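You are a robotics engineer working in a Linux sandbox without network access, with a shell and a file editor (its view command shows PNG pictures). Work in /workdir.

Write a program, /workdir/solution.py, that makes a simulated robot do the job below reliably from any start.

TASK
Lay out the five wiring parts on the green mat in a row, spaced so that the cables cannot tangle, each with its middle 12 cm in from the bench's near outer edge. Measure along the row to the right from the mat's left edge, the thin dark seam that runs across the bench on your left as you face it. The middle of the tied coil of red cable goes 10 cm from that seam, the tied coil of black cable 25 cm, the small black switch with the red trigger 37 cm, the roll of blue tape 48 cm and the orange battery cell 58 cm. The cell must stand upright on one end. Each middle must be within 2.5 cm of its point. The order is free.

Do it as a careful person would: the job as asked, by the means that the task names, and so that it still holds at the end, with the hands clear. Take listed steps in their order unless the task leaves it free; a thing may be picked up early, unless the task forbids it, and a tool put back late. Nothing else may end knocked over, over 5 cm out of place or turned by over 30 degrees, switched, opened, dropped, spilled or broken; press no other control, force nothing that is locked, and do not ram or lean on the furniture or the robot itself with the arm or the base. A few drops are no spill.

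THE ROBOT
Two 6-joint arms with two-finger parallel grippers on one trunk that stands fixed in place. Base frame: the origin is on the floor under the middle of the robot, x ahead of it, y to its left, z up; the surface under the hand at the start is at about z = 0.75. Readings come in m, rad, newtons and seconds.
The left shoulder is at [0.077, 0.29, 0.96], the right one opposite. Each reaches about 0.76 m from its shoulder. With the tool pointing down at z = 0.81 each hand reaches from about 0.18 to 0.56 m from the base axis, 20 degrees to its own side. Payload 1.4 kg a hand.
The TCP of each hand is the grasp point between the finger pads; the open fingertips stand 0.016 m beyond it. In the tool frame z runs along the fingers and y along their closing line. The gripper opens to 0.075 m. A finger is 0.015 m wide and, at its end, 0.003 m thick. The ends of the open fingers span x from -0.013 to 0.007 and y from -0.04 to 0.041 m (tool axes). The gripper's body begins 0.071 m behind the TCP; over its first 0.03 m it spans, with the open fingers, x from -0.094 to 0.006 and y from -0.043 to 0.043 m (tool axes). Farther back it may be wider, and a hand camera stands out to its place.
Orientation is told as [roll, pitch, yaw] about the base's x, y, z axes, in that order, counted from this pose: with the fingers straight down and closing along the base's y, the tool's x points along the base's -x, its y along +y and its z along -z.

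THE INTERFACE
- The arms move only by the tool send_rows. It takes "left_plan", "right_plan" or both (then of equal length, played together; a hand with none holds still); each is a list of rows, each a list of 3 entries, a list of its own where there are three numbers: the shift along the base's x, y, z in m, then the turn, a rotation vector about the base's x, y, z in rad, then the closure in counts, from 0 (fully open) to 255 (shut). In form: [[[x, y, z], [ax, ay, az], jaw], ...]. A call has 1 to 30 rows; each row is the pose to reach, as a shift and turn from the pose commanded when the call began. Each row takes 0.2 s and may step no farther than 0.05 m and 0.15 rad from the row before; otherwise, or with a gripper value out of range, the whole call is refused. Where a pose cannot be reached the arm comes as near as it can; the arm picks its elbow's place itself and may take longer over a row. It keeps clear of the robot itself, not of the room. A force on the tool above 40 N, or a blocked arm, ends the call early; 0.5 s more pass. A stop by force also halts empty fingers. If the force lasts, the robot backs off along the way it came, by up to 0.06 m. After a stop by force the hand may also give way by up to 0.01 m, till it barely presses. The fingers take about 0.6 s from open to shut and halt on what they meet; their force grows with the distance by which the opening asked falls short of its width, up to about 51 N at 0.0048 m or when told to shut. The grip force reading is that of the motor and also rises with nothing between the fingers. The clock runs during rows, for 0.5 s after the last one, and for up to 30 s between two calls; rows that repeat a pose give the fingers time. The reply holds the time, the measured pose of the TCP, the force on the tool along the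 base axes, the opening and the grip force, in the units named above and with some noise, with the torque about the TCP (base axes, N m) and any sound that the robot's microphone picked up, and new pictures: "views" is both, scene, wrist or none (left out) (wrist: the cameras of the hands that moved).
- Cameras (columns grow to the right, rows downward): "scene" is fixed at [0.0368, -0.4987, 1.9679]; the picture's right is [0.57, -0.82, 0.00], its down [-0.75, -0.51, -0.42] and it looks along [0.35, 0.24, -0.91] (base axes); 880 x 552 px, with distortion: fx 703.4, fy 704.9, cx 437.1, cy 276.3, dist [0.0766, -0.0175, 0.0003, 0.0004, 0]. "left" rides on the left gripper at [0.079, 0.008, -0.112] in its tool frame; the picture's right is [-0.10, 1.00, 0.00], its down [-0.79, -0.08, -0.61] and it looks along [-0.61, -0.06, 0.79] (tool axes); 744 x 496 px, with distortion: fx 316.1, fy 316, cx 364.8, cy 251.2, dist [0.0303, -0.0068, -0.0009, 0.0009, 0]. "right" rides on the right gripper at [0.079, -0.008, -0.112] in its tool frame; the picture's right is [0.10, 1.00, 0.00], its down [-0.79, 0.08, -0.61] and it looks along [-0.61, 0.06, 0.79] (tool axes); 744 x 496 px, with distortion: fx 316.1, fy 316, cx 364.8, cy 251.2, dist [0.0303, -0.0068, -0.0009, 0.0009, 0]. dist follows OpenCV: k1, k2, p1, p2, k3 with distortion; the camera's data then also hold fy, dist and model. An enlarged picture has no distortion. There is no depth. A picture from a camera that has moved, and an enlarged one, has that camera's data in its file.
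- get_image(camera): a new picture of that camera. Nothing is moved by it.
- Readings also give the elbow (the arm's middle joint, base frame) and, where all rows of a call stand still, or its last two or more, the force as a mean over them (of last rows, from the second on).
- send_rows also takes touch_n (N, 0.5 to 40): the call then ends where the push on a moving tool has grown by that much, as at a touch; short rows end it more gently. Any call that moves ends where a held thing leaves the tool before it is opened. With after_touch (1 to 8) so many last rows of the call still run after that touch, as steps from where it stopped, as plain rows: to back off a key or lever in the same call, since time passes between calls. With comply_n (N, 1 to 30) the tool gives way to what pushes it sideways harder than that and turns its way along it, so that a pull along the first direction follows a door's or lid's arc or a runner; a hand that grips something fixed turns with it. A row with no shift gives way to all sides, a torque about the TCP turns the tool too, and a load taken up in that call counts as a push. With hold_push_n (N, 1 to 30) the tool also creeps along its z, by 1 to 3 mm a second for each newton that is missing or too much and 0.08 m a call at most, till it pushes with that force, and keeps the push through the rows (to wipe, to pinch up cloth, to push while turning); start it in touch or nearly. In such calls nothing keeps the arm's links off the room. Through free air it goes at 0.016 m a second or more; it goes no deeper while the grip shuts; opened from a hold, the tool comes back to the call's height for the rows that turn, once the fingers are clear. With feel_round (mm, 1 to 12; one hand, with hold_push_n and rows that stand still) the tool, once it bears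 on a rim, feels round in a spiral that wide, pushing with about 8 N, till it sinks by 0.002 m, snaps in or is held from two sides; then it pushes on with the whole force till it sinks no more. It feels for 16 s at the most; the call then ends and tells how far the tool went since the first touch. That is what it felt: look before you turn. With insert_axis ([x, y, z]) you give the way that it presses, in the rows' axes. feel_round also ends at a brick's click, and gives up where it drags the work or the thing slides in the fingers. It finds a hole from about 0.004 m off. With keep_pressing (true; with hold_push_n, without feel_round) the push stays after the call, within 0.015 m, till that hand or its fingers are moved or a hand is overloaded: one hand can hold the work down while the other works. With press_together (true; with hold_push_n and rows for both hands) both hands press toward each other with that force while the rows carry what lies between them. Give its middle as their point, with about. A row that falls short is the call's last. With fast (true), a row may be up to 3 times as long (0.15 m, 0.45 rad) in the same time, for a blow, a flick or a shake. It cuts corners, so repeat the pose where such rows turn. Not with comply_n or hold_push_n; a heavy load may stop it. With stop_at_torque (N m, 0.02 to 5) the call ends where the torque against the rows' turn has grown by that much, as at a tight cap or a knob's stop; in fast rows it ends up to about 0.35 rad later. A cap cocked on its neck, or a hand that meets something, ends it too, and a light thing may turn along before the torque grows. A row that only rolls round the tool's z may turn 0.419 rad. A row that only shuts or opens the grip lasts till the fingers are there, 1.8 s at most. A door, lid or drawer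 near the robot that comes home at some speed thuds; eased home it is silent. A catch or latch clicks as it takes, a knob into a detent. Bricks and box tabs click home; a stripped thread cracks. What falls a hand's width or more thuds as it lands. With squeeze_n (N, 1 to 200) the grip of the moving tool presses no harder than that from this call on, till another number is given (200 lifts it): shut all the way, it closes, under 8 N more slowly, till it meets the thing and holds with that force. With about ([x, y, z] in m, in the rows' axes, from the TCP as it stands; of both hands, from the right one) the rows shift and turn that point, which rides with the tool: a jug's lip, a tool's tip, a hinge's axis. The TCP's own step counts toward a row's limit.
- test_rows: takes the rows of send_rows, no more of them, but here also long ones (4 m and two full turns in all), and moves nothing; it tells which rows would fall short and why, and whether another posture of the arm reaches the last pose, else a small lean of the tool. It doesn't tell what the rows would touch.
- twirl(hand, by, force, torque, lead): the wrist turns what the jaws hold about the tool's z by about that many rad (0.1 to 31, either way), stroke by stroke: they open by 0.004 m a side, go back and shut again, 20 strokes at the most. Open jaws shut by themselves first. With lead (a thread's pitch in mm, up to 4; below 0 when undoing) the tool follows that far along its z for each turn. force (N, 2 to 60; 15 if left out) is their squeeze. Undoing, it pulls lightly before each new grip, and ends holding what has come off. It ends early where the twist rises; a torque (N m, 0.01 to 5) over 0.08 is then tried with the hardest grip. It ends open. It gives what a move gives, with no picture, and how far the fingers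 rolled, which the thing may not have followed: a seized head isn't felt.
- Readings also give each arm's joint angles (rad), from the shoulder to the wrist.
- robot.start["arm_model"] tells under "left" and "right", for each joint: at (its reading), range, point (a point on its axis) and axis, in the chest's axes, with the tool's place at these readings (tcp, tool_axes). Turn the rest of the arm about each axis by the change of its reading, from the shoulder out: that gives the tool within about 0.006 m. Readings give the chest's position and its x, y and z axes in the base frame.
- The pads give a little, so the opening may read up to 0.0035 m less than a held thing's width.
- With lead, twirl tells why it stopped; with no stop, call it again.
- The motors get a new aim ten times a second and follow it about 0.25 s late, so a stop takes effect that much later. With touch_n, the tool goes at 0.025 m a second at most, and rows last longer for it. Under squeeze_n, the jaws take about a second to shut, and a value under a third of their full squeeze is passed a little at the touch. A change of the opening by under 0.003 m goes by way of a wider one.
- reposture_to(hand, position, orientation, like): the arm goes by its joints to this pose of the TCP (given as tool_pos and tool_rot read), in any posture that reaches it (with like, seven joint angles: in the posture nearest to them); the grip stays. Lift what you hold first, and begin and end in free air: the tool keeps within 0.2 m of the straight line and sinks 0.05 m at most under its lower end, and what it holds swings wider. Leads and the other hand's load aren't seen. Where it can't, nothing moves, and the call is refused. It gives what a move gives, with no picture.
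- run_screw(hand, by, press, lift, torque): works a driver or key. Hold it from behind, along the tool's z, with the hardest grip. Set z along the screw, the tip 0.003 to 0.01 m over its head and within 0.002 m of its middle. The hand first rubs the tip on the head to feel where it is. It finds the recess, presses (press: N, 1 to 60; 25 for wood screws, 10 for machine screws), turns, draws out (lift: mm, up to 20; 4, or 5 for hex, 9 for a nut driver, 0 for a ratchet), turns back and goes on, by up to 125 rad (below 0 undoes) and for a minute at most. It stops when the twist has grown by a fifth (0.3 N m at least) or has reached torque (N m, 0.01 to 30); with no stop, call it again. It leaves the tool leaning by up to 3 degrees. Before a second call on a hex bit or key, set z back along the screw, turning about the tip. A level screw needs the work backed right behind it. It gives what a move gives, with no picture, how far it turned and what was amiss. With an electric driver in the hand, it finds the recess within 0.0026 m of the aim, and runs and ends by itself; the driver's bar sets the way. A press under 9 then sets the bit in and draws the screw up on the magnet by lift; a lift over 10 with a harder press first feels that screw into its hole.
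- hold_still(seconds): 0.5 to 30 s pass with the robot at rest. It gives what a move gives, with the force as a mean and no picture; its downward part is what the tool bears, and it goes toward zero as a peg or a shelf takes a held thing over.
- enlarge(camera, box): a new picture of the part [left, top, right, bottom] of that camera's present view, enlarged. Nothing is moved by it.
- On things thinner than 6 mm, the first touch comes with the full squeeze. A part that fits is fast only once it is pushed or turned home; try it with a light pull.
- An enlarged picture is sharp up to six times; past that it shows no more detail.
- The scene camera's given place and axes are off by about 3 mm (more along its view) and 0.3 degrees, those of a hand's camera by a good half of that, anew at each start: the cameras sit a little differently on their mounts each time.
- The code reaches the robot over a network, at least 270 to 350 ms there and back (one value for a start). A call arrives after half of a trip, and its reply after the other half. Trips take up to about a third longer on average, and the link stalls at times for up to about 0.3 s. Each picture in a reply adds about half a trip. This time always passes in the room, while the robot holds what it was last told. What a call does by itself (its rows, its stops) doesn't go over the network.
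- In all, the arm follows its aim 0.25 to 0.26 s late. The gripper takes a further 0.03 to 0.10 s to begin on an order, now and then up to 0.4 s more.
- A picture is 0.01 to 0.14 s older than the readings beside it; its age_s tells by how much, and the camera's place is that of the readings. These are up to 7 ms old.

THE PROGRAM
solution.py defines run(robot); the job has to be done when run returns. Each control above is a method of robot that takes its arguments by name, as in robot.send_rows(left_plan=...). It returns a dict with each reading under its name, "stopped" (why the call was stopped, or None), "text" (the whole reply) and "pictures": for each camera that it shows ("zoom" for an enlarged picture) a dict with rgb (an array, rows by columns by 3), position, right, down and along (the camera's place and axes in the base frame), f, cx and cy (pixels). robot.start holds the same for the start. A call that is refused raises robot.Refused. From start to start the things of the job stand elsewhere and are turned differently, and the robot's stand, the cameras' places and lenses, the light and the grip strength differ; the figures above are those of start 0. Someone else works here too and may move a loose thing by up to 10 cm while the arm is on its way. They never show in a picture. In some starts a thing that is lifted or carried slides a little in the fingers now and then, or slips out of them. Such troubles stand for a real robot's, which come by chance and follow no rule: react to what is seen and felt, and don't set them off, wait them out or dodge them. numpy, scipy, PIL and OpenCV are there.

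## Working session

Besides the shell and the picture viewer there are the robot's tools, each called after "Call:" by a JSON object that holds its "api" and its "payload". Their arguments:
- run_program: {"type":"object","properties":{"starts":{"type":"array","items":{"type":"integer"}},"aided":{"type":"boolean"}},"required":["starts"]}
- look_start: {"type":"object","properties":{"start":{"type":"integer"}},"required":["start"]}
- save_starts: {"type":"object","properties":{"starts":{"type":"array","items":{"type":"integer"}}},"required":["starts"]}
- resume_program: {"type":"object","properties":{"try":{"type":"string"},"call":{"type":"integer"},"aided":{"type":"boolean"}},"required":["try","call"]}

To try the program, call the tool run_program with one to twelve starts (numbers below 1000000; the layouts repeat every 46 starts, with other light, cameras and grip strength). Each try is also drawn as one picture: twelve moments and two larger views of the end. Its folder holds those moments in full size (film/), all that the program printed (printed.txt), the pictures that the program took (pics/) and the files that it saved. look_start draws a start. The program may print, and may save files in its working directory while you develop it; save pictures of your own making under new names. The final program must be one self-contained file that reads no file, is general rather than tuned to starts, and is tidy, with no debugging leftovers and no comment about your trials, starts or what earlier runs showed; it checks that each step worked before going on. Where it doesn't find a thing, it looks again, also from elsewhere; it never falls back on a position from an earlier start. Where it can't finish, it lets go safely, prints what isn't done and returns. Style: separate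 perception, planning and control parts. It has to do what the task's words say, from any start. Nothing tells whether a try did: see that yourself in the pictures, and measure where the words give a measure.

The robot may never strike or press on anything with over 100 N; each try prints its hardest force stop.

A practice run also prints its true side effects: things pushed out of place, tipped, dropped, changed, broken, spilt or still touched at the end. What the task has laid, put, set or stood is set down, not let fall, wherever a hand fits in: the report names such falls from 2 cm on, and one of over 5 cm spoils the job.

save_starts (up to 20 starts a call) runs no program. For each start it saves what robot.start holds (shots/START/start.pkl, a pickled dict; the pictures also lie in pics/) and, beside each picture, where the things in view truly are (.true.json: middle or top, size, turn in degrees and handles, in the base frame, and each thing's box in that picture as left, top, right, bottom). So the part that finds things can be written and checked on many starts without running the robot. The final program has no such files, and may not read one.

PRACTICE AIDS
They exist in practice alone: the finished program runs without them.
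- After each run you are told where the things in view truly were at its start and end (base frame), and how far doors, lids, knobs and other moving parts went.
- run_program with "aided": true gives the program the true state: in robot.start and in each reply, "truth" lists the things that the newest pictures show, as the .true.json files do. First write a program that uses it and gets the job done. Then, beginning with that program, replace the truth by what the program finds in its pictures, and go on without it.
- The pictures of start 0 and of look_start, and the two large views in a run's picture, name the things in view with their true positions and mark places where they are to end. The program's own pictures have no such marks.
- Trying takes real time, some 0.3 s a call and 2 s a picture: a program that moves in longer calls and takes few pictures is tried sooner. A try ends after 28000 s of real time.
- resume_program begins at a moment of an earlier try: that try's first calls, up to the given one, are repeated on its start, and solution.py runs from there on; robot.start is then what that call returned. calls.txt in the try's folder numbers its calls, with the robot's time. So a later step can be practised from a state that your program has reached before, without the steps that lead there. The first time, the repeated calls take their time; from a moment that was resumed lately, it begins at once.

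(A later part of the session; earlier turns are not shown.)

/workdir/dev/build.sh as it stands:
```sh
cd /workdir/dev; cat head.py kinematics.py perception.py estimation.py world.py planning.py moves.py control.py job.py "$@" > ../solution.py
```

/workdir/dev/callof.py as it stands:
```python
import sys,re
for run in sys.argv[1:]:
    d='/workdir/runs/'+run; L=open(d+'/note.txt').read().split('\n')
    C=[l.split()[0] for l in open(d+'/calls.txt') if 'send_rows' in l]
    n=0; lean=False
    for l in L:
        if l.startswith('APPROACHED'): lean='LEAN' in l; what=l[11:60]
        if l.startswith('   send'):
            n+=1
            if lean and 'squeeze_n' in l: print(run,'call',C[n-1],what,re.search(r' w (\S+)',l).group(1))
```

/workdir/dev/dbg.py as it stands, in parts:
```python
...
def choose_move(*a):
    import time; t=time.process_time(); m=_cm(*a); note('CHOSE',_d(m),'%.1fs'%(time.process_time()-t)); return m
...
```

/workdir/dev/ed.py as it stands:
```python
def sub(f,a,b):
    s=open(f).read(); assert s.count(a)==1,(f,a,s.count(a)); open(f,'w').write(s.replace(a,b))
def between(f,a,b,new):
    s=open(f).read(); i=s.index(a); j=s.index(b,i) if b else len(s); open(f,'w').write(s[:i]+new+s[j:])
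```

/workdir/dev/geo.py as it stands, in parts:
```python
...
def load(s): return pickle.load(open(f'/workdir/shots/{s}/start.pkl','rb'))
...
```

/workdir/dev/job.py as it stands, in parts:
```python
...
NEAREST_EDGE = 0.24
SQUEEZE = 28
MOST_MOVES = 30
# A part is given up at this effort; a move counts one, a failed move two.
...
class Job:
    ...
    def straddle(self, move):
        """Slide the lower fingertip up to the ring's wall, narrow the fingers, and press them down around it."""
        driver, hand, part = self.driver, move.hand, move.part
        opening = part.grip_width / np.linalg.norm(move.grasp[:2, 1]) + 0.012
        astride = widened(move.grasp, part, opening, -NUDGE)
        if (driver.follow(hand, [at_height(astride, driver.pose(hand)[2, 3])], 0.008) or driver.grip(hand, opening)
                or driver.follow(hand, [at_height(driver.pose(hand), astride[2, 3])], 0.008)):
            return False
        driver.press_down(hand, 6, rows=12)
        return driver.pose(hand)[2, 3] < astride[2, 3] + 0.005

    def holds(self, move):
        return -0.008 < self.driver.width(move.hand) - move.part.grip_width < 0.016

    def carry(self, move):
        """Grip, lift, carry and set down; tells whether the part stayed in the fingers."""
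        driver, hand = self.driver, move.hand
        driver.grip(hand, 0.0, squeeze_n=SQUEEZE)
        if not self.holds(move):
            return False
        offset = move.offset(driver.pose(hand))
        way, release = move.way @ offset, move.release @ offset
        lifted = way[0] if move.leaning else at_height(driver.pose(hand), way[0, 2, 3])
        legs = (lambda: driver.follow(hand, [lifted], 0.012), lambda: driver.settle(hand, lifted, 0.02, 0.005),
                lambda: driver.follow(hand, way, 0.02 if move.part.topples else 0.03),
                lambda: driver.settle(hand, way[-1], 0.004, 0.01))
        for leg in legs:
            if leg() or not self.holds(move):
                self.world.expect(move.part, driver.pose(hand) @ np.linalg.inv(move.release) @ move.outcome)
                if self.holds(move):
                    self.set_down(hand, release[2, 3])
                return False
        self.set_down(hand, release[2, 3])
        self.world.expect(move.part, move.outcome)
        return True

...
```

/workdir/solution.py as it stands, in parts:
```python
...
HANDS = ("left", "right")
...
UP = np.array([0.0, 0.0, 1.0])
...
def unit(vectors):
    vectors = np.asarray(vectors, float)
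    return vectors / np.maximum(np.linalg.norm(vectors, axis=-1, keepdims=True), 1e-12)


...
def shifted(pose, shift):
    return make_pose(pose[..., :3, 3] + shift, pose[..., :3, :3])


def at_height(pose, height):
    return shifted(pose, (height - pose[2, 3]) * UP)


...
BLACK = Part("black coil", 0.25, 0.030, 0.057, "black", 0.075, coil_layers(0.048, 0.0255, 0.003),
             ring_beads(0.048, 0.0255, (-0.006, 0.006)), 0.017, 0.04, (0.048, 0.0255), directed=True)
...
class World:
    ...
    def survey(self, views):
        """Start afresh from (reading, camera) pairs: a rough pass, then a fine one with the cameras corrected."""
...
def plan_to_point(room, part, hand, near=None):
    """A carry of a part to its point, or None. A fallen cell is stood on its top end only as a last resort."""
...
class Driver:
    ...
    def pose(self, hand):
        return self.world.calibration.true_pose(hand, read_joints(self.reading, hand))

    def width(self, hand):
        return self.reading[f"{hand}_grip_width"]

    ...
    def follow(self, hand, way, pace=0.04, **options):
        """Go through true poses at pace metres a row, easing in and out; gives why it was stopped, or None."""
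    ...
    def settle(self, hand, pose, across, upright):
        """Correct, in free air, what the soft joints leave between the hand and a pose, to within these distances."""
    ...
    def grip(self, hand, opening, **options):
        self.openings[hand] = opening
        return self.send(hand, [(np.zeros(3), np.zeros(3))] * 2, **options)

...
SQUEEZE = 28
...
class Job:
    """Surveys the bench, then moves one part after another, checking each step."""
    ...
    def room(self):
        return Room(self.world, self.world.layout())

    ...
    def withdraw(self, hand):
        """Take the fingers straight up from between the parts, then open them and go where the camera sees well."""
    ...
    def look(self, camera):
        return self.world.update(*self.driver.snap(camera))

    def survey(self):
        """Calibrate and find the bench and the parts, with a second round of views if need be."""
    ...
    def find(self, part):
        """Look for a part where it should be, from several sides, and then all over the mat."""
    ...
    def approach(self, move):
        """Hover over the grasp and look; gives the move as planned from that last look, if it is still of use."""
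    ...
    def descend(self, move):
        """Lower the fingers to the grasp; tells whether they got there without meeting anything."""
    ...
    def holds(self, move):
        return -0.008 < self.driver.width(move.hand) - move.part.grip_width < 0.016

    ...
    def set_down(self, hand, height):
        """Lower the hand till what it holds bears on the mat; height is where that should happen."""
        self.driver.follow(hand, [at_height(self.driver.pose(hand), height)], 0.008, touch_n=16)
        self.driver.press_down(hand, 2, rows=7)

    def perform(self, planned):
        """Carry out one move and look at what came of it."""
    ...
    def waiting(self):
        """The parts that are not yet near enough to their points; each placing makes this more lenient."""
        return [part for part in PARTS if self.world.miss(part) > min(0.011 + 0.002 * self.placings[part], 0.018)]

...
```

```bash
cd /workdir; n=$(grep -n 'CHOSE black.*LEAN' runs/057_start127/note.txt | head -1 | cut -d: -f1); sed -n "$n,+26p" runs/057_start127/note.txt | cut -c1-200; python3 dev/callof.py 057_start127; python3 - <<'E'
import pickle
V=pickle.load(open('/workdir/runs/057_start127/log.pkl','rb'))
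for i,(r,c) in enumerate(V):
    t=[(t['centre'],t.get('yaw'),t.get('tilt')) for t in r.get('truth',[]) if 'hank' in t['name'] and t['size'][0]<.12]
    if t and i>20: print(i,c,t)
E
```

```text
CHOSE black coil right LEAN cost 3.7 tilt 42 lean 42 lift 25 grasp [ 0.719 -0.105  0.773] to [0.467 0.013] 0.1s
   send r 12 d [267. 140.  28.] err [0.1 1.9 5.6] deg 1.1 at [ 0.722 -0.103  0.85 ] F [-17.0, -5.5, -0.8] w 0.0749 0.0  
  look right bla[ 755 -105]e[-4 -5] #22
APPROACHED black coil right LEAN cost 3.7 tilt 42 lean 42 lift 25 grasp [ 0.719 -0.108  0.773] to [0.468 0.012]
   send r 4 d [ -0.  -5. -31.] err [ 4.5 -0.  10.2] deg 1.1 at [ 0.727 -0.109  0.827] F [8.2, 3.6, 0.1] w 0.0601 0.1  
   send r 1 d [ -5.   1. -10.] err [ 0.7 -0.8  0.6] deg 0.2 at [ 0.722 -0.108  0.819] F [2.8, 0.4, 2.0] w 0.0601 0.1  
   send r 6 d [ -0.  -0. -34.] err [0.5 0.5 3. ] deg 0.3 at [ 0.722 -0.108  0.788] F [0.4, 0.7, 1.0] w 0.0601 0.1 touch_n 
   send r 1 d [-0. -0. -3.] err [-1.3 -0.4 -3.6] deg 0.6 at [ 0.721 -0.109  0.781] F [-3.0, 0.0, 1.4] w 0.0601 0.1 touch_n 
   send r 3 d [14.  2.  0.] err [-0.6  1.1 -1.4] deg 0.3 at [ 0.733 -0.105  0.78 ] F [-12.1, -3.5, 1.3] w 0.0601 0.0  
   send r 2 d [0. 0. 0.] err [-0.6 -0.6 -0.7] deg 0.3 at [ 0.733 -0.106  0.779] F [-4.5, -1.0, 1.6] w 0.035 0.1  
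   send r 1 d [ 0. -0. -2.] err [ 0.2 -0.2 -0.9] deg 0.2 at [ 0.733 -0.106  0.777] F [4.7, 1.9, 0.0] w 0.035 0.0  
   send r 12 d [0. 0. 0.] err [ 6.4  4.2 -5.8] deg 2.0 at [ 0.74  -0.102  0.77 ] F [5.9, 1.6, 4.4] w 0.035 0.1 hold_push_n insert_axis 
DESCEND True [20.6  6.4 -2.6]
   send r 2 d [0. 0. 0.] err [ 2.8 -0.1  4.4] deg 1.0 at [ 0.743 -0.103  0.775] F [-3.3, -0.5, 5.5] w 0.0251 25.7 squeeze_n 
   send r 6 d [-54.  -5.  24.] err [ -8.7  -7.1 -39.1] deg 3.2 at [ 0.679 -0.115  0.76 ] F [-0.3, 0.1, 0.0] w 0.0 41.2  STOP 6 (right hand): the held thing left the tool; the commanded pose 
CARRY False
   send r 2 d [0. 0. 0.] err [10.1  1.  13.4] deg 3.1 at [ 0.69  -0.114  0.773] F [0.1, 0.4, 0.9] w 0.0399 0.0  
   send r 4 d [-0. -0. 33.] err [-10.3  -1.7 -21.5] deg 3.6 at [ 0.679 -0.116  0.786] F [10.5, 1.7, -3.5] w 0.0399 0.0  
   send r 3 d [10.  1. 21.] err [-2.5  1.  -2.2] deg 0.7 at [ 0.687 -0.113  0.805] F [9.4, 2.6, -3.5] w 0.0399 0.0  
   send r 3 d [-23.  -1.  28.] err [ 1.3 -1.1  2.8] deg 0.3 at [ 0.666 -0.115  0.835] F [9.5, 1.9, -1.6] w 0.0749 0.0  
  look right bla[ 746 -115]e[ 15 -12] #23
PERFORMED black coil miss 0.306
CHOSE black coil right LEAN cost 3.3 tilt 40 lean 40 lift 25 grasp [ 0.709 -0.11   0.772] to [0.468 0.012] 0.2s
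   send r 3 d [47.  5. 10.] err [-1.1  3.5 10.7] deg 1.0 at [ 0.712 -0.107  0.856] F [-15.4, -3.6, -0.8] w 0.0749 0.0  
  look right bla[ 744 -115]e[ 13 -12] #24
APPROACHED black coil right LEAN cost 3.3 tilt 40 lean 40 lift 25 grasp [ 0.707 -0.108  0.772] to [0.468 0.011]
   send r 5 d [ -2.  -2. -42.] err [ 2.7 -0.9  4.8] deg 0.8 at [ 0.714 -0.109  0.823] F [0.3, 0.2, 1.7] w 0.0601 0.2  
057_start127 call 103 black coil right LEAN cost 3.7 tilt 42 lean 42 li 0.0251
21 right [([0.759, -0.1, 0.765], 90.0, 0)]
22 right [([0.759, -0.1, 0.765], 90.0, 0)]
23 right [([0.731, -0.103, 0.783], 100.0, 90)]
24 right [([0.731, -0.103, 0.783], 100.0, 90)]
25 right [([0.73, -0.104, 0.783], 100.0, 90)]
26 right [([0.73, -0.104, 0.783], 100.0, 90)]
27 right [([0.73, -0.104, 0.783], 98.0, 90)]
28 right [([0.73, -0.104, 0.783], 98.0, 90)]
29 right [([0.73, -0.104, 0.783], 97.0, 90)]
30 right [([0.73, -0.104, 0.783], 97.0, 90)]
31 right [([0.729, -0.104, 0.783], 99.0, 90)]
32 right [([0.729, -0.104, 0.783], 99.0, 90)]
33 right [([0.729, -0.104, 0.783], 98.0, 90)]
34 right [([0.729, -0.104, 0.783], 98.0, 90)]
35 right [([0.729, -0.105, 0.783], 98.0, 90)]
36 right [([0.729, -0.105, 0.783], 98.0, 90)]
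37 right [([0.729, -0.105, 0.783], 97.0, 90)]
38 right [([0.729, -0.105, 0.783], 97.0, 90)]
39 right [([0.729, -0.105, 0.783], 97.0, 90)]
40 right [([0.729, -0.105, 0.783], 97.0, 90)]
41 right [([0.729, -0.105, 0.783], 97.0, 90)]
42 left [([0.729, -0.105, 0.783], 97.0, 90)]
43 scene [([0.729, -0.105, 0.783], 97.0, 90)]
```

```bash
cd /workdir/dev; cp v1src/{planning,moves,job}.py .
cat > e20.py <<'E'
VARIANTS='ABCD'; TRIALS=20
def run(robot):
    job=Job(robot); job.survey(); dr=job.driver; W=job.world; part=BLACK
    rng=np.random.default_rng(int(abs(robot.start['left_tool_pos'][0])*1e6))
    out=open('trials.txt','w')
    for k in range(TRIALS):
        v=VARIANTS[k%len(VARIANTS)]
        moves=[m for h in HANDS if part in W.rests and (m:=plan_to_point(job.room(),part,h))]
        if not moves:
            m=choose_move(job.room(),[p for p in job.waiting() if p is not part and p in W.rests],job.effort)
            if m is None or k>3: print(k,'NOPLAN',_T[part],file=out); break
            job.perform(m); continue
        move=job.approach(min(moves,key=lambda m:m.cost))
        if not move: print(k,'noapproach',file=out); continue
        hand=move.hand; base=W.arms[hand].base; before=_T[part][0].copy(); d0=np.linalg.norm((before-base)[:2])
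        ws=[]; res='descend'; fwd=unit(move.grasp[:3,2]*[1,1,0])
        if job.descend(move):
            dr.grip(hand,0.0,squeeze_n=SQUEEZE); ws.append(dr.width(hand)); res='squeeze'
            if job.holds(move):
                offset=move.offset(dr.pose(hand)); way=move.way@offset
                if v in 'BC':
                    for _ in range(3):
                        if dr.width(hand)>part.grip_width+0.01:
                            dr.follow(hand,[shifted(dr.pose(hand),-0.012*fwd)],0.008); ws.append(dr.width(hand))
                if v=='C': dr.grip(hand,0.0,squeeze_n=50)
                lifted=at_height(dr.pose(hand),way[0,2,3]); first=lifted
                if v=='D': lifted=shifted(lifted,-0.015*fwd); first=shifted(lifted,0.03*UP)
                radial=unit((before-base)*[1,1,0]); back=shifted(way[0],radial*(rng.uniform(.715,.74)-d0-.017))
                legs=(('lift',lambda:dr.follow(hand,[first],0.012)),('settle',lambda:dr.settle(hand,lifted,0.02,0.005)),('carry',lambda:dr.follow(hand,way[:14],0.03)),
                      ('return',lambda:dr.follow(hand,[*way[12:2:-1],back],0.03) or dr.settle(hand,back,.004,.01)))
                res='ok'
                for name,leg in legs:
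                    leg(); ws.append(dr.width(hand))
                    if not job.holds(move): res=name; break
                if res=='ok': job.set_down(hand,(move.grasp@offset)[2,3])
        dr.grip(hand,part.opening); job.withdraw(hand)
        if part not in job.look(hand): job.find(part)
        after=_T[part]
        print(k,v,'lean %d d %.3f'%(np.degrees(np.arcsin(move.grasp[2,1])),d0),res,'w',*['%.0f'%(w*1000) for w in ws],'-> d %.3f yaw %d tilt %s'%(np.linalg.norm((after[0]-base)[:2]),after[1],after[2]),file=out,flush=True)
        if after[2]>20: break
E
sh build.sh dbg.py e20.py; cd ..; python3 -c "exec(open('solution.py').read())" && echo ok
```

```text
ok
```

Call:
{"api": "run_program", "payload": {"starts": [127,200,237,124], "aided": true}}

```text
start 127: the program ran to its end; ended at 910 s after 483 calls; force stops 0; side effects: none; picture: runs/058_start127/film.png
truly, at the start (base frame, m): trigger switch middle [0.384, -0.513, 0.759], turned -36.0 degrees; yellow line second back mat top [0.6, -0.316, 0.75], turned 90.0 degrees; lithium cell middle [0.523, -0.125, 0.782], turned 112.0 degrees; tied cable hank middle [0.571, -0.017, 0.765], turned 90.0 degrees; tied cable hank middle [0.759, -0.1, 0.765], turned 90.0 degrees; masking tape middle [0.676, -0.359, 0.76], turned 16.0 degrees; switch trigger middle [0.413, -0.53, 0.759], slid to -0.0 (shut 0.0, open 0.007)
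truly, at the end (base frame, m): trigger switch middle [0.384, -0.513, 0.759], turned -36.0 degrees; yellow line second back mat top [0.6, -0.316, 0.75], turned 90.0 degrees; lithium cell middle [0.523, -0.125, 0.782], turned 112.0 degrees; tied cable hank middle [0.571, -0.017, 0.765], turned 90.0 degrees; tied cable hank middle [0.719, -0.046, 0.765], turned 86.0 degrees; masking tape middle [0.676, -0.359, 0.76], turned 16.0 degrees; controller board middle [0.74, 0.098, 0.795], turned 95.0 degrees; controller board middle [0.74, 0.098, 0.777], turned 92.0 degrees; controller board middle [0.74, 0.098, 0.759], turned 88.0 degrees; controller board middle [0.8, 0.099, 0.794], turned 88.0 degrees; controller board middle [0.8, 0.101, 0.776], turned 91.0 degrees; controller board middle [0.8, 0.098, 0.759], turned 93.0 degrees; controller board middle [0.74, 0.182, 0.777], turned 87.0 degrees; controller board middle [0.74, 0.185, 0.759], turned 93.0 degrees; controller board middle [0.8, 0.184, 0.777], turned 91.0 degrees; controller board middle [0.8, 0.185, 0.759], turned 89.0 degrees
truly, parts that move: switch trigger slides from 0 (shut) to 7 (open) mm: -0 at the start, -0 to -0 on the way, -0 at the end

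start 200: the program ran to its end; ended at 248 s after 128 calls; force stops 0; side effects: none; picture: runs/058_start200/film.png
truly, at the start (base frame, m): trigger switch middle [0.528, -0.042, 0.759], turned 172.0 degrees; yellow line second back mat top [0.6, -0.216, 0.75], turned 90.0 degrees; lithium cell middle [0.585, 0.098, 0.782], turned 95.0 degrees; tied cable hank middle [0.589, 0.348, 0.765], turned 90.0 degrees; tied cable hank middle [0.758, 0.126, 0.765], turned 90.0 degrees; masking tape middle [0.702, -0.115, 0.76], turned -125.0 degrees; switch trigger middle [0.495, -0.04, 0.759], slid to -0.0 (shut 0.0, open 0.007)
truly, at the end (base frame, m): yellow line second back mat top [0.6, -0.216, 0.75], turned 90.0 degrees; lithium cell middle [0.585, 0.098, 0.782], turned 95.0 degrees; tied cable hank middle [0.589, 0.348, 0.765], turned 90.0 degrees; tied cable hank middle [0.794, 0.057, 0.765], turned 110.0 degrees; masking tape middle [0.702, -0.115, 0.76], turned -125.0 degrees; controller board middle [0.785, 0.36, 0.795], turned 95.0 degrees; controller board middle [0.785, 0.36, 0.777], turned 92.0 degrees; controller board middle [0.785, 0.36, 0.759], turned 88.0 degrees; controller board middle [0.845, 0.361, 0.794], turned 88.0 degrees; controller board middle [0.845, 0.363, 0.776], turned 91.0 degrees; controller board middle [0.845, 0.36, 0.759], turned 93.0 degrees; housing shell middle [1.026, 0.143, 0.77], turned 91.0 degrees; housing shell middle [1.02, 0.003, 0.77], turned 88.0 degrees; controller board middle [0.785, 0.444, 0.777], turned 87.0 degrees; controller board middle [0.785, 0.447, 0.759], turned 93.0 degrees; controller board middle [0.845, 0.446, 0.777], turned 91.0 degrees
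truly, parts that move: switch trigger slides from 0 (shut) to 7 (open) mm: -0 at the start, -0 to -0 on the way, -0 at the end

start 237: the program ran to its end; ended at 895 s after 510 calls; force stops 0; side effects: none; picture: runs/058_start237/film.png
truly, at the start (base frame, m): trigger switch middle [0.368, -0.141, 0.759], turned 13.0 degrees; yellow line second back mat top [0.55, -0.266, 0.75], turned 90.0 degrees; lithium cell middle [0.364, -0.081, 0.782], turned -91.0 degrees; tied cable hank middle [0.511, 0.279, 0.765], turned 90.0 degrees; tied cable hank middle [0.746, 0.045, 0.765], turned 90.0 degrees; masking tape middle [0.587, -0.007, 0.76], turned 29.0 degrees; switch trigger middle [0.399, -0.131, 0.759], slid to -0.0 (shut 0.0, open 0.007); controller board middle [0.69, 0.279, 0.795], turned 95.0 degrees; green harness wire middle [0.561, 0.415, 0.752]
truly, at the end (base frame, m): trigger switch middle [0.368, -0.141, 0.759], turned 13.0 degrees; yellow line second back mat top [0.55, -0.266, 0.75], turned 90.0 degrees; lithium cell middle [0.364, -0.081, 0.782], turned -91.0 degrees; tied cable hank middle [0.511, 0.279, 0.765], turned 90.0 degrees; tied cable hank middle [0.757, 0.105, 0.765], turned 108.0 degrees; masking tape middle [0.587, -0.007, 0.76], turned 29.0 degrees; controller board middle [0.75, 0.28, 0.794], turned 88.0 degrees; controller board middle [0.69, 0.279, 0.777], turned 92.0 degrees; controller board middle [0.75, 0.282, 0.776], turned 91.0 degrees; controller board middle [0.69, 0.279, 0.759], turned 88.0 degrees; controller board middle [0.75, 0.279, 0.759], turned 93.0 degrees; controller board middle [0.69, 0.364, 0.777], turned 87.0 degrees; controller board middle [0.75, 0.365, 0.777],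 turned 91.0 degrees; controller board middle [0.69, 0.367, 0.759], turned 93.0 degrees; housing shell middle [0.976, 0.093, 0.77], turned 91.0 degrees; housing shell middle [0.97, -0.047, 0.77], turned 88.0 degrees
truly, parts that move: switch trigger slides from 0 (shut) to 7 (open) mm: -0 at the start, -0 to -0 on the way, -0 at the end

start 124: the program ran to its end; ended at 879 s after 498 calls; force stops 0; side effects: none; picture: runs/058_start124/film.png
truly, at the start (base frame, m): trigger switch middle [0.478, -0.472, 0.759], turned 37.0 degrees; yellow line second back mat top [0.6, -0.316, 0.75], turned 90.0 degrees; lithium cell middle [0.493, -0.223, 0.782], turned 16.0 degrees; tied cable hank middle [0.588, 0.047, 0.765], turned 90.0 degrees; tied cable hank middle [0.767, -0.109, 0.765], turned 90.0 degrees; masking tape middle [0.687, -0.281, 0.76], turned 7.0 degrees; switch trigger middle [0.503, -0.45, 0.759], slid to -0.0 (shut 0.0, open 0.007)
truly, at the end (base frame, m): trigger switch middle [0.478, -0.472, 0.759], turned 37.0 degrees; yellow line second back mat top [0.6, -0.316, 0.75], turned 90.0 degrees; lithium cell middle [0.493, -0.223, 0.782], turned 16.0 degrees; tied cable hank middle [0.588, 0.047, 0.765], turned 90.0 degrees; tied cable hank middle [0.782, -0.143, 0.765], turned 48.0 degrees; masking tape middle [0.687, -0.281, 0.76], turned 7.0 degrees; controller board middle [0.74, 0.119, 0.795], turned 95.0 degrees; controller board middle [0.74, 0.119, 0.777], turned 92.0 degrees; controller board middle [0.74, 0.119, 0.759], turned 88.0 degrees; controller board middle [0.8, 0.119, 0.794], turned 88.0 degrees; controller board middle [0.8, 0.121, 0.776], turned 91.0 degrees; controller board middle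 [0.8, 0.118, 0.759], turned 93.0 degrees; housing shell middle [1.02, -0.097, 0.77], turned 88.0 degrees; housing shell middle [1.031, -0.237, 0.77], turned 88.0 degrees; switch trigger middle [0.503, -0.45, 0.759], slid to -0.0 (shut 0.0, open 0.007); housing shell middle [1.02, -0.378, 0.766], turned -88.0 degrees
truly, parts that move: switch trigger slides from 0 (shut) to 7 (open) mm: -0 at the start, -0 to -0 on the way, -0 at the end
```

```bash
cd /workdir; for d in runs/058_*; do echo $d; cat $d/trials.txt; done
```

```text
runs/058_start124
0 A lean 42 d 0.732 ok w 24 19 19 18 18 -> d 0.736 yaw 87 tilt 0
1 B lean 44 d 0.736 ok w 25 19 19 19 19 -> d 0.715 yaw 85 tilt 0
2 C lean 38 d 0.715 ok w 27 24 17 17 17 17 -> d 0.728 yaw 84 tilt 0
3 D lean 42 d 0.728 ok w 26 19 19 19 18 -> d 0.728 yaw 87 tilt 0
4 A lean 42 d 0.728 ok w 24 19 19 19 19 -> d 0.730 yaw 84 tilt 0
5 B lean 42 d 0.730 ok w 26 19 19 19 19 -> d 0.726 yaw 80 tilt 0
6 C lean 42 d 0.726 ok w 26 18 17 17 17 -> d 0.744 yaw 82 tilt 0
7 D lean 44 d 0.744 ok w 24 18 18 18 17 -> d 0.725 yaw 84 tilt 0
8 A lean 39 d 0.725 ok w 24 19 18 18 18 -> d 0.737 yaw 82 tilt 0
9 B lean 44 d 0.737 ok w 22 19 19 19 18 -> d 0.738 yaw 80 tilt 0
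10 C lean 42 d 0.738 ok w 25 18 18 18 18 -> d 0.733 yaw 80 tilt 0
11 D lean 42 d 0.733 ok w 24 19 19 18 18 -> d 0.719 yaw 80 tilt 0
12 A lean 38 d 0.719 ok w 26 18 18 18 18 -> d 0.725 yaw 78 tilt 0
13 B lean 39 d 0.725 settle w 26 19 0 -> d 0.733 yaw 63 tilt 0
14 C lean 41 d 0.733 ok w 29 26 19 19 19 18 -> d 0.731 yaw 45 tilt 0
15 D lean 38 d 0.731 ok w 27 20 20 20 19 -> d 0.722 yaw 48 tilt 0
16 A lean 38 d 0.722 descend w -> d 0.726 yaw 46 tilt 0
17 B lean 38 d 0.726 ok w 26 20 20 19 19 -> d 0.723 yaw 44 tilt 0
18 C lean 34 d 0.723 ok w 26 20 20 20 20 -> d 0.717 yaw 44 tilt 0
19 D lean 35 d 0.717 lift w 13 0 -> d 0.739 yaw 48 tilt 0
runs/058_start127
0 A lean -44 d 0.727 ok w 30 20 20 20 20 -> d 0.713 yaw 90 tilt 0
1 B lean -40 d 0.713 ok w 26 19 19 19 18 -> d 0.719 yaw 86 tilt 0
2 C lean -39 d 0.719 ok w 27 25 18 18 18 18 -> d 0.714 yaw 88 tilt 0
3 D lean -40 d 0.714 ok w 27 19 19 19 19 -> d 0.730 yaw 91 tilt 0
4 A lean -44 d 0.730 ok w 30 20 19 19 19 -> d 0.724 yaw 95 tilt 0
5 B lean -44 d 0.724 ok w 30 25 18 18 18 18 -> d 0.739 yaw 98 tilt 0
6 C lean -48 d 0.739 ok w 30 28 21 18 18 18 18 -> d 0.733 yaw 101 tilt 0
7 D lean -46 d 0.733 carry w 26 19 19 0 -> d 0.729 yaw 97 tilt 0
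8 A lean -44 d 0.729 ok w 30 20 20 18 18 -> d 0.733 yaw 100 tilt 0
9 B lean -44 d 0.733 ok w 31 26 18 18 18 18 -> d 0.732 yaw 102 tilt 0
10 C lean -43 d 0.732 ok w 26 18 18 18 17 -> d 0.731 yaw 98 tilt 0
11 D lean -44 d 0.731 ok w 31 19 19 19 19 -> d 0.724 yaw 97 tilt 0
12 A lean -44 d 0.724 ok w 26 19 19 19 19 -> d 0.730 yaw 99 tilt 0
13 B lean -44 d 0.730 carry w 29 24 19 19 0 -> d 0.661 yaw 81 tilt 0
14 C lean -24 d 0.661 descend w -> d 0.665 yaw 80 tilt 0
15 D lean -26 d 0.665 descend w -> d 0.671 yaw 79 tilt 0
16 A lean 28 d 0.671 ok w 28 20 20 20 20 -> d 0.708 yaw 75 tilt 0
17 B lean 35 d 0.708 ok w 27 20 20 20 20 -> d 0.734 yaw 75 tilt 0
18 C lean -38 d 0.734 ok w 30 29 24 19 19 19 19 -> d 0.706 yaw 96 tilt 0
19 D lean -35 d 0.706 ok w 29 19 19 19 19 -> d 0.706 yaw 86 tilt 0
runs/058_start200
0 A lean -46 d 0.719 squeeze w 0 -> d 0.707 yaw 89 tilt 0
1 B lean -44 d 0.707 ok w 32 24 18 18 18 18 -> d 0.739 yaw 112 tilt 0
2 C lean -46 d 0.739 ok w 32 23 20 18 18 18 -> d 0.729 yaw 123 tilt 0
3 D lean -46 d 0.729 lift w 27 0 -> d 0.739 yaw 107 tilt 0
4 A lean -49 d 0.739 squeeze w 0 -> d 0.773 yaw 110 tilt 0
5 NOPLAN (array([0.794, 0.057, 0.765]), 110.0, 0)
runs/058_start237
0 A lean -46 d 0.732 ok w 30 22 20 20 20 -> d 0.722 yaw 89 tilt 0
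1 B lean -42 d 0.722 ok w 27 22 20 20 20 -> d 0.716 yaw 93 tilt 0
2 C lean -40 d 0.716 ok w 28 24 19 19 18 18 -> d 0.734 yaw 96 tilt 0
3 D lean -46 d 0.734 ok w 30 19 19 19 19 -> d 0.728 yaw 95 tilt 0
4 A lean -44 d 0.728 ok w 31 21 19 19 19 -> d 0.715 yaw 93 tilt 0
5 B lean -40 d 0.715 ok w 27 22 19 19 19 -> d 0.723 yaw 98 tilt 0
6 C lean -41 d 0.723 ok w 26 18 18 18 18 -> d 0.729 yaw 101 tilt 0
7 D lean -42 d 0.729 ok w 27 19 18 18 18 -> d 0.727 yaw 98 tilt 0
8 A lean -43 d 0.727 ok w 31 22 19 19 19 -> d 0.723 yaw 98 tilt 0
9 B lean -43 d 0.723 ok w 31 23 19 19 19 19 -> d 0.732 yaw 99 tilt 0
10 C lean -42 d 0.732 ok w 27 18 18 18 18 -> d 0.729 yaw 109 tilt 0
11 D lean -42 d 0.729 ok w 26 19 19 19 19 -> d 0.725 yaw 103 tilt 0
12 A lean -42 d 0.725 ok w 28 21 19 19 19 -> d 0.714 yaw 101 tilt 0
13 B lean -39 d 0.714 ok w 27 22 19 19 19 -> d 0.719 yaw 104 tilt 0
14 C lean -40 d 0.719 ok w 27 24 19 18 18 18 -> d 0.714 yaw 104 tilt 0
15 D lean -39 d 0.714 ok w 26 19 19 19 17 -> d 0.739 yaw 108 tilt 0
16 A lean -40 d 0.739 carry w 24 20 18 0 -> d 0.714 yaw 122 tilt 0
17 B lean -35 d 0.714 ok w 32 31 27 25 25 24 24 24 -> d 0.709 yaw 119 tilt 0
18 C lean -38 d 0.709 ok w 30 28 25 23 22 22 22 -> d 0.723 yaw 111 tilt 0
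19 D lean -40 d 0.723 ok w 27 19 19 19 19 -> d 0.724 yaw 108 tilt 0
```

```bash
cd /workdir/dev; grep -B9 'DESCEND False' ../runs/058_start127/note.txt | cut -c1-170 | head -24
PYTHONPATH=. python3 - <<'E'
from ed import sub
sub('e20.py',"VARIANTS='ABCD'; TRIALS=20","VARIANTS='CF'; TRIALS=18")
sub('e20.py',"if v=='C': dr.grip","if v in 'CF': dr.grip")
E
sh build.sh dbg.py e20.py
```

```text
   send r 15 d [ -5.  -9. -54.] err [ 1.9 -4.   0.4] deg 1.2 at [ 0.653 -0.111  0.841] F [-5.4, -2.1, 0.6] w 0.0749 0.0  
  look right bla[671 -69]e[-5 -9] cel[ 520 -128]e[-3 -3] #43
APPROACHED black coil right LEAN cost 4.5 tilt 24 lean -24 lift 45 grasp [ 0.645 -0.11   0.771] to [0.468 0.008]
   send r 4 d [ -1.   4. -28.] err [0.3 2.  4.4] deg 0.3 at [ 0.652 -0.105  0.817] F [-0.4, 0.0, 1.4] w 0.0601 0.1  
   send r 6 d [ -0.  -1. -37.] err [1.7 1.2 1.3] deg 0.2 at [ 0.653 -0.104  0.782] F [-0.7, 0.3, 2.1] w 0.0601 0.0 touch_n 
   send r 1 d [6. 3. 0.] err [-2.  -1.3 -4.3] deg 0.3 at [ 0.657 -0.103  0.777] F [-10.2, -3.6, 0.9] w 0.0601 0.1  
   send r 2 d [0. 0. 0.] err [4.  1.6 5.1] deg 0.9 at [ 0.661 -0.102  0.782] F [2.3, 1.3, 2.3] w 0.032 8.7  
   send r 1 d [ 0. -0. -8.] err [-0.4  1.2  7. ] deg 0.1 at [ 0.66 -0.1   0.78] F [-3.8, -1.5, 5.7] w 0.032 8.4  
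   send r 12 d [0. 0. 0.] err [ 0.5 -1.2 -1.4] deg 0.3 at [ 0.661 -0.101  0.779] F [-2.3, -1.2, 7.7] w 0.032 8.5 hold_push_n insert_axis 
DESCEND False [16.1  8.7  7.8]
--
APPROACHED black coil right LEAN cost 4.7 tilt 26 lean -26 lift 45 grasp [ 0.646 -0.107  0.772] to [0.468 0.009]
   send r 3 d [  2.   2. -19.] err [-0.2 -0.3 -0.9] deg 0.4 at [ 0.652 -0.104  0.812] F [10.1, 3.9, -1.3] w 0.0601 0.1  
   send r 5 d [  1.   0. -32.] err [ 3.8  1.5 17.5] deg 1.7 at [ 0.657 -0.101  0.797] F [2.7, 0.9, 1.0] w 0.0601 0.1 touch_n 
   send r 4 d [ -4.  -2. -17.] err [0.2 0.6 2.6] deg 0.3 at [ 0.654 -0.103  0.783] F [-4.6, -0.7, 0.4] w 0.0601 0.0 touch_n 
   send r 1 d [-1. -1. -3.] err [-1.1  0.2 -3.3] deg 0.5 at [ 0.651 -0.104  0.777] F [-12.9, -5.4, 1.8] w 0.0601 0.1 touch_n 
   send r 3 d [10.  5.  0.] err [ 0.3 -0.8  0.2] deg 0.2 at [ 0.661 -0.099  0.777] F [-8.7, -3.9, 1.1] w 0.0601 0.2  
   send r 2 d [0. 0. 0.] err [2.6 0.5 5. ] deg 0.4 at [ 0.664 -0.099  0.782] F [0.5, -0.1, 1.7] w 0.0327 9.9  
   send r 1 d [ 0. -0. -8.] err [-0.2  0.   7.1] deg 0.0 at [ 0.664 -0.099  0.781] F [-1.1, -0.9, 3.2] w 0.0327 9.9  
   send r 12 d [0. 0. 0.] err [ 0.3  0.1 -0.7] deg 0.1 at [ 0.664 -0.099  0.78 ] F [-5.1, -1.8, 8.1] w 0.0327 10.2 hold_push_n insert_axis 
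DESCEND False [17.6  7.6  8.7]
```

Call:
{"api": "run_program", "payload": {"starts": [246,173,154,191], "aided": true}}

```text
start 246: the program ran to its end; ended at 446 s after 259 calls; force stops 0; side effects: none; picture: runs/059_start246/film.png
truly, at the start (base frame, m): trigger switch middle [0.528, -0.042, 0.759], turned 172.0 degrees; yellow line second back mat top [0.6, -0.216, 0.75], turned 90.0 degrees; lithium cell middle [0.585, 0.098, 0.782], turned 95.0 degrees; tied cable hank middle [0.589, 0.348, 0.765], turned 90.0 degrees; tied cable hank middle [0.758, 0.126, 0.765], turned 90.0 degrees; masking tape middle [0.702, -0.115, 0.76], turned -125.0 degrees; switch trigger middle [0.495, -0.04, 0.759], slid to -0.0 (shut 0.0, open 0.007)
truly, at the end (base frame, m): trigger switch middle [0.528, -0.042, 0.759], turned 172.0 degrees; yellow line second back mat top [0.6, -0.216, 0.75], turned 90.0 degrees; tied cable hank middle [0.589, 0.348, 0.765], turned 90.0 degrees; tied cable hank middle [0.811, 0.153, 0.765], turned 86.0 degrees; masking tape middle [0.702, -0.115, 0.76], turned -125.0 degrees; controller board middle [0.785, 0.36, 0.795], turned 95.0 degrees; controller board middle [0.785, 0.361, 0.777], turned 92.0 degrees; controller board middle [0.785, 0.36, 0.759], turned 88.0 degrees; controller board middle [0.845, 0.361, 0.794], turned 88.0 degrees; controller board middle [0.845, 0.363, 0.776], turned 91.0 degrees; controller board middle [0.845, 0.36, 0.759], turned 93.0 degrees; housing shell middle [1.026, 0.144, 0.77], turned 91.0 degrees; controller board middle [0.785, 0.445, 0.777], turned 87.0 degrees; controller board middle [0.785, 0.447, 0.759], turned 93.0 degrees; switch trigger middle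 [0.495, -0.04, 0.759], slid to -0.0 (shut 0.0, open 0.007); housing shell middle [1.02, 0.003, 0.77], turned 88.0 degrees
truly, parts that move: switch trigger slides from 0 (shut) to 7 (open) mm: -0 at the start, -0 to -0 on the way, -0 at the end

start 173: the program ran to its end; ended at 842 s after 474 calls; force stops 0; side effects: none; picture: runs/059_start173/film.png
truly, at the start (base frame, m): trigger switch middle [0.384, -0.513, 0.759], turned -36.0 degrees; yellow line second back mat top [0.6, -0.316, 0.75], turned 90.0 degrees; lithium cell middle [0.523, -0.125, 0.782], turned 112.0 degrees; tied cable hank middle [0.571, -0.017, 0.765], turned 90.0 degrees; tied cable hank middle [0.759, -0.1, 0.765], turned 90.0 degrees; masking tape middle [0.676, -0.359, 0.76], turned 16.0 degrees; switch trigger middle [0.413, -0.53, 0.759], slid to -0.0 (shut 0.0, open 0.007)
truly, at the end (base frame, m): trigger switch middle [0.384, -0.513, 0.759], turned -36.0 degrees; yellow line second back mat top [0.6, -0.316, 0.75], turned 90.0 degrees; lithium cell middle [0.523, -0.125, 0.782], turned 112.0 degrees; tied cable hank middle [0.567, -0.015, 0.765], turned 89.0 degrees; tied cable hank middle [0.744, -0.085, 0.765], turned 82.0 degrees; masking tape middle [0.676, -0.359, 0.76], turned 16.0 degrees; controller board middle [0.74, 0.098, 0.795], turned 95.0 degrees; controller board middle [0.74, 0.098, 0.777], turned 92.0 degrees; controller board middle [0.74, 0.098, 0.759], turned 88.0 degrees; controller board middle [0.8, 0.099, 0.794], turned 88.0 degrees; controller board middle [0.8, 0.101, 0.776], turned 91.0 degrees; controller board middle [0.8, 0.098, 0.759], turned 93.0 degrees; housing shell middle [1.02, -0.097, 0.77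], turned 88.0 degrees; controller board middle [0.74, 0.182, 0.777], turned 87.0 degrees; controller board middle [0.74, 0.185, 0.759], turned 93.0 degrees; controller board middle [0.8, 0.184, 0.777], turned 91.0 degrees
truly, parts that move: switch trigger slides from 0 (shut) to 7 (open) mm: -0 at the start, -0 to -0 on the way, -0 at the end

start 154: the program ran to its end; ended at 434 s after 241 calls; force stops 1, the hardest at 40 N; side effects: none; picture: runs/059_start154/film.png
truly, at the start (base frame, m): trigger switch middle [0.528, -0.042, 0.759], turned 172.0 degrees; yellow line second back mat top [0.6, -0.216, 0.75], turned 90.0 degrees; lithium cell middle [0.585, 0.098, 0.782], turned 95.0 degrees; tied cable hank middle [0.589, 0.348, 0.765], turned 90.0 degrees; tied cable hank middle [0.758, 0.126, 0.765], turned 90.0 degrees; masking tape middle [0.702, -0.115, 0.76], turned -125.0 degrees; switch trigger middle [0.495, -0.04, 0.759], slid to -0.0 (shut 0.0, open 0.007); green harness wire middle [0.485, 0.555, 0.752]; green harness wire middle [0.611, 0.465, 0.752]
truly, at the end (base frame, m): trigger switch middle [0.528, -0.042, 0.759], turned 172.0 degrees; yellow line second back mat top [0.6, -0.216, 0.75], turned 90.0 degrees; tied cable hank middle [0.589, 0.348, 0.765], turned 90.0 degrees; tied cable hank middle [0.801, 0.147, 0.765], turned 84.0 degrees; masking tape middle [0.702, -0.115, 0.76], turned -125.0 degrees; controller board middle [0.785, 0.36, 0.795], turned 95.0 degrees; controller board middle [0.785, 0.361, 0.777], turned 92.0 degrees; controller board middle [0.785, 0.36, 0.759], turned 88.0 degrees; controller board middle [0.845, 0.361, 0.794], turned 88.0 degrees; controller board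 middle [0.845, 0.363, 0.776], turned 91.0 degrees; controller board middle [0.845, 0.36, 0.759], turned 93.0 degrees; housing shell middle [1.026, 0.144, 0.77], turned 91.0 degrees; switch trigger middle [0.495, -0.04, 0.759], slid to -0.0 (shut 0.0, open 0.007); controller board middle [0.785, 0.445, 0.777], turned 87.0 degrees; housing shell middle [1.02, 0.003, 0.77], turned 88.0 degrees; controller board middle [0.785, 0.447, 0.759], turned 93.0 degrees
truly, parts that move: switch trigger slides from 0 (shut) to 7 (open) mm: -0 at the start, -0 to -0 on the way, -0 at the end

start 191: the program ran to its end; ended at 825 s after 459 calls; force stops 0; side effects: none; picture: runs/059_start191/film.png
truly, at the start (base frame, m): trigger switch middle [0.368, -0.141, 0.759], turned 13.0 degrees; yellow line second back mat top [0.55, -0.266, 0.75], turned 90.0 degrees; lithium cell middle [0.364, -0.081, 0.782], turned -91.0 degrees; tied cable hank middle [0.511, 0.279, 0.765], turned 90.0 degrees; tied cable hank middle [0.746, 0.045, 0.765], turned 90.0 degrees; masking tape middle [0.587, -0.007, 0.76], turned 29.0 degrees; switch trigger middle [0.399, -0.13, 0.759], slid to -0.0 (shut 0.0, open 0.007); green harness wire middle [0.561, 0.415, 0.752]; green harness wire middle [0.435, 0.505, 0.752]; controller board middle [0.69, 0.279, 0.795], turned 95.0 degrees
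truly, at the end (base frame, m): trigger switch middle [0.368, -0.141, 0.759], turned 13.0 degrees; yellow line second back mat top [0.55, -0.266, 0.75], turned 90.0 degrees; lithium cell middle [0.364, -0.081, 0.782], turned -91.0 degrees; tied cable hank middle [0.511, 0.279, 0.765], turned 90.0 degrees; tied cable hank middle [0.742, 0.094, 0.765], turned 133.0 degrees; masking tape middle [0.587, -0.007, 0.76], turned 29.0 degrees; controller board middle [0.69, 0.279, 0.795], turned 95.0 degrees; controller board middle [0.69, 0.28, 0.777], turned 92.0 degrees; controller board middle [0.69, 0.279, 0.759], turned 88.0 degrees; controller board middle [0.75, 0.28, 0.794], turned 88.0 degrees; controller board middle [0.75, 0.282, 0.776], turned 91.0 degrees; controller board middle [0.75, 0.279, 0.759], turned 93.0 degrees; controller board middle [0.75, 0.365, 0.777], turned 91.0 degrees; controller board middle [0.75, 0.366, 0.759], turned 89.0 degrees; housing shell middle [0.976, 0.093, 0.77], turned 91.0 degrees; green harness wire middle [0.561, 0.415, 0.752]
truly, parts that move: switch trigger slides from 0 (shut) to 7 (open) mm: -0 at the start, -0 to -0 on the way, -0 at the end
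```

```bash
cd /workdir; for d in runs/059_*; do echo $d; cat $d/trials.txt | sed 's/ tilt 0//; s/lean //'; done
```

```text
runs/059_start154
0 C -46 d 0.720 ok w 31 25 19 19 19 19 -> d 0.730 yaw 90
1 F -46 d 0.730 ok w 29 19 18 18 18 -> d 0.712 yaw 83
2 C -44 d 0.712 ok w 26 20 19 19 19 -> d 0.715 yaw 83
3 F -44 d 0.715 ok w 31 20 19 18 18 -> d 0.727 yaw 81
4 C -48 d 0.727 ok w 30 24 19 18 18 18 -> d 0.721 yaw 80
5 F -46 d 0.721 ok w 28 18 18 18 18 -> d 0.718 yaw 81
6 C -46 d 0.718 ok w 23 20 18 18 18 -> d 0.716 yaw 80
7 F -46 d 0.716 ok w 28 19 18 18 18 -> d 0.742 yaw 85
8 C -49 d 0.742 squeeze w 33 -> d 0.757 yaw 84
9 NOPLAN (array([0.801, 0.147, 0.765]), 84.0, 0)
runs/059_start173
0 C -44 d 0.727 ok w 26 18 18 18 18 -> d 0.736 yaw 93
1 F -43 d 0.736 ok w 31 18 18 18 18 -> d 0.709 yaw 90
2 C -38 d 0.709 ok w 27 18 18 18 18 -> d 0.722 yaw 88
3 F -42 d 0.722 ok w 25 17 17 17 17 -> d 0.719 yaw 89
4 C -42 d 0.719 ok w 26 18 18 18 18 -> d 0.715 yaw 88
5 F -40 d 0.715 ok w 26 18 18 18 18 -> d 0.725 yaw 90
6 C -39 d 0.725 ok w 26 18 18 18 18 -> d 0.713 yaw 88
7 F -42 d 0.713 ok w 26 18 18 18 18 -> d 0.735 yaw 91
8 C -46 d 0.735 ok w 30 25 18 18 18 18 -> d 0.733 yaw 96
9 F -44 d 0.733 ok w 29 18 18 18 18 -> d 0.728 yaw 100
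10 C -44 d 0.728 ok w 26 18 18 18 18 -> d 0.718 yaw 102
11 F -39 d 0.718 ok w 27 18 18 18 18 -> d 0.725 yaw 104
12 C -41 d 0.725 ok w 26 18 18 18 18 -> d 0.727 yaw 97
13 F -41 d 0.727 ok w 31 18 18 18 18 -> d 0.714 yaw 100
14 C -39 d 0.714 ok w 26 18 18 18 18 -> d 0.716 yaw 101
15 F -39 d 0.716 ok w 27 17 17 17 17 -> d 0.722 yaw 89
16 C -35 d 0.722 ok w 31 29 25 20 20 20 20 -> d 0.714 yaw 79
17 F -38 d 0.714 ok w 30 20 20 20 20 -> d 0.717 yaw 82
runs/059_start191
0 C -43 d 0.732 ok w 30 23 20 19 19 19 -> d 0.716 yaw 92
1 F -40 d 0.716 ok w 27 20 20 20 20 -> d 0.733 yaw 93
2 C -44 d 0.733 ok w 23 19 19 19 18 -> d 0.723 yaw 93
3 F -41 d 0.723 ok w 26 19 19 19 19 -> d 0.725 yaw 97
4 C -41 d 0.725 ok w 29 22 18 18 17 17 -> d 0.727 yaw 104
5 F -41 d 0.727 ok w 29 19 19 19 19 -> d 0.739 yaw 104
6 C -44 d 0.739 ok w 28 23 20 19 19 19 -> d 0.724 yaw 104
7 F -40 d 0.724 ok w 27 19 19 18 18 -> d 0.722 yaw 108
8 C -38 d 0.722 ok w 26 19 19 19 19 -> d 0.712 yaw 112
9 F -34 d 0.712 ok w 27 21 20 20 20 -> d 0.706 yaw 118
10 C -34 d 0.706 ok w 27 21 20 20 20 -> d 0.723 yaw 131
11 F -37 d 0.723 ok w 28 22 20 20 20 -> d 0.726 yaw 122
12 C -38 d 0.726 carry w 28 25 20 19 0 -> d 0.680 yaw 111
13 F 24 d 0.680 descend w -> d 0.685 yaw 110
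14 C -28 d 0.685 ok w 27 21 20 20 19 -> d 0.712 yaw 121
15 F -35 d 0.712 ok w 29 21 21 21 20 -> d 0.726 yaw 128
16 C -39 d 0.726 carry w 26 21 20 0 -> d 0.684 yaw 133
17 F -28 d 0.684 ok w 23 20 19 19 19 -> d 0.713 yaw 133
runs/059_start246
0 C -46 d 0.720 ok w 31 25 19 18 18 18 -> d 0.739 yaw 88
1 F -50 d 0.739 ok w 31 19 19 19 19 -> d 0.719 yaw 88
2 C -46 d 0.719 ok w 27 19 18 18 18 -> d 0.737 yaw 93
3 F -49 d 0.737 ok w 30 20 19 18 18 -> d 0.738 yaw 90
4 C -50 d 0.738 ok w 27 19 18 18 18 -> d 0.726 yaw 83
5 F -48 d 0.726 ok w 29 19 18 18 18 -> d 0.722 yaw 81
6 C -48 d 0.722 ok w 28 24 18 18 18 18 -> d 0.745 yaw 85
7 F -50 d 0.745 descend w -> d 0.745 yaw 85
8 C -50 d 0.745 ok w 24 19 18 18 18 -> d 0.733 yaw 83
9 F -50 d 0.733 squeeze w 0 -> d 0.765 yaw 86
10 NOPLAN (array([0.811, 0.153, 0.765]), 86.0, 0)
```

```bash
cd /workdir/dev
PYTHONPATH=. python3 - <<'E'
from ed import sub
sub('job.py','SQUEEZE = 28\n','SQUEEZE, LEANING_SQUEEZE = 28, 50\n')
sub('job.py','opening = part.grip_width / np.linalg.norm(move.grasp[:2, 1]) + 0.012','opening = part.grip_width / min(np.linalg.norm(move.grasp[:2, 1]), 0.72) + 0.012')
sub('job.py','''move.part.grip_width < 0.016

''','''move.part.grip_width < 0.016 + 0.003 * move.leaning

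    def seat(self, move):
        """Firm up a leaning grasp; if it has jammed on the wall's corners, short draws along the mat free it first."""
        driver, hand = self.driver, move.hand
        draw = -0.012 * unit(move.grasp[:3, 2] * [1, 1, 0])
        for _ in range(3):
            if driver.width(hand) > move.part.grip_width + 0.012:
                driver.follow(hand, [shifted(driver.pose(hand), draw)], 0.008)
        driver.grip(hand, 0.0, squeeze_n=LEANING_SQUEEZE)

''')
sub('job.py','''move.release @ offset
''','''move.release @ offset
        if move.leaning:
            self.seat(move)
''')
E
diff v1src/job.py job.py; awk 'length>120' job.py; sh build.sh dbg.py; cd ..; python3 -c "exec(open('solution.py').read())" && echo ok
```

```text
17c17
< SQUEEZE = 28
---
> SQUEEZE, LEANING_SQUEEZE = 28, 50
160c160
<         opening = part.grip_width / np.linalg.norm(move.grasp[:2, 1]) + 0.012
---
>         opening = part.grip_width / min(np.linalg.norm(move.grasp[:2, 1]), 0.72) + 0.012
169c169,178
<         return -0.008 < self.driver.width(move.hand) - move.part.grip_width < 0.016
---
>         return -0.008 < self.driver.width(move.hand) - move.part.grip_width < 0.016 + 0.003 * move.leaning
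> 
>     def seat(self, move):
>         """Firm up a leaning grasp; if it has jammed on the wall's corners, short draws along the mat free it first."""
>         driver, hand = self.driver, move.hand
>         draw = -0.012 * unit(move.grasp[:3, 2] * [1, 1, 0])
>         for _ in range(3):
>             if driver.width(hand) > move.part.grip_width + 0.012:
>                 driver.follow(hand, [shifted(driver.pose(hand), draw)], 0.008)
>         driver.grip(hand, 0.0, squeeze_n=LEANING_SQUEEZE)
178a188,189
>         if move.leaning:
>             self.seat(move)
ok
```

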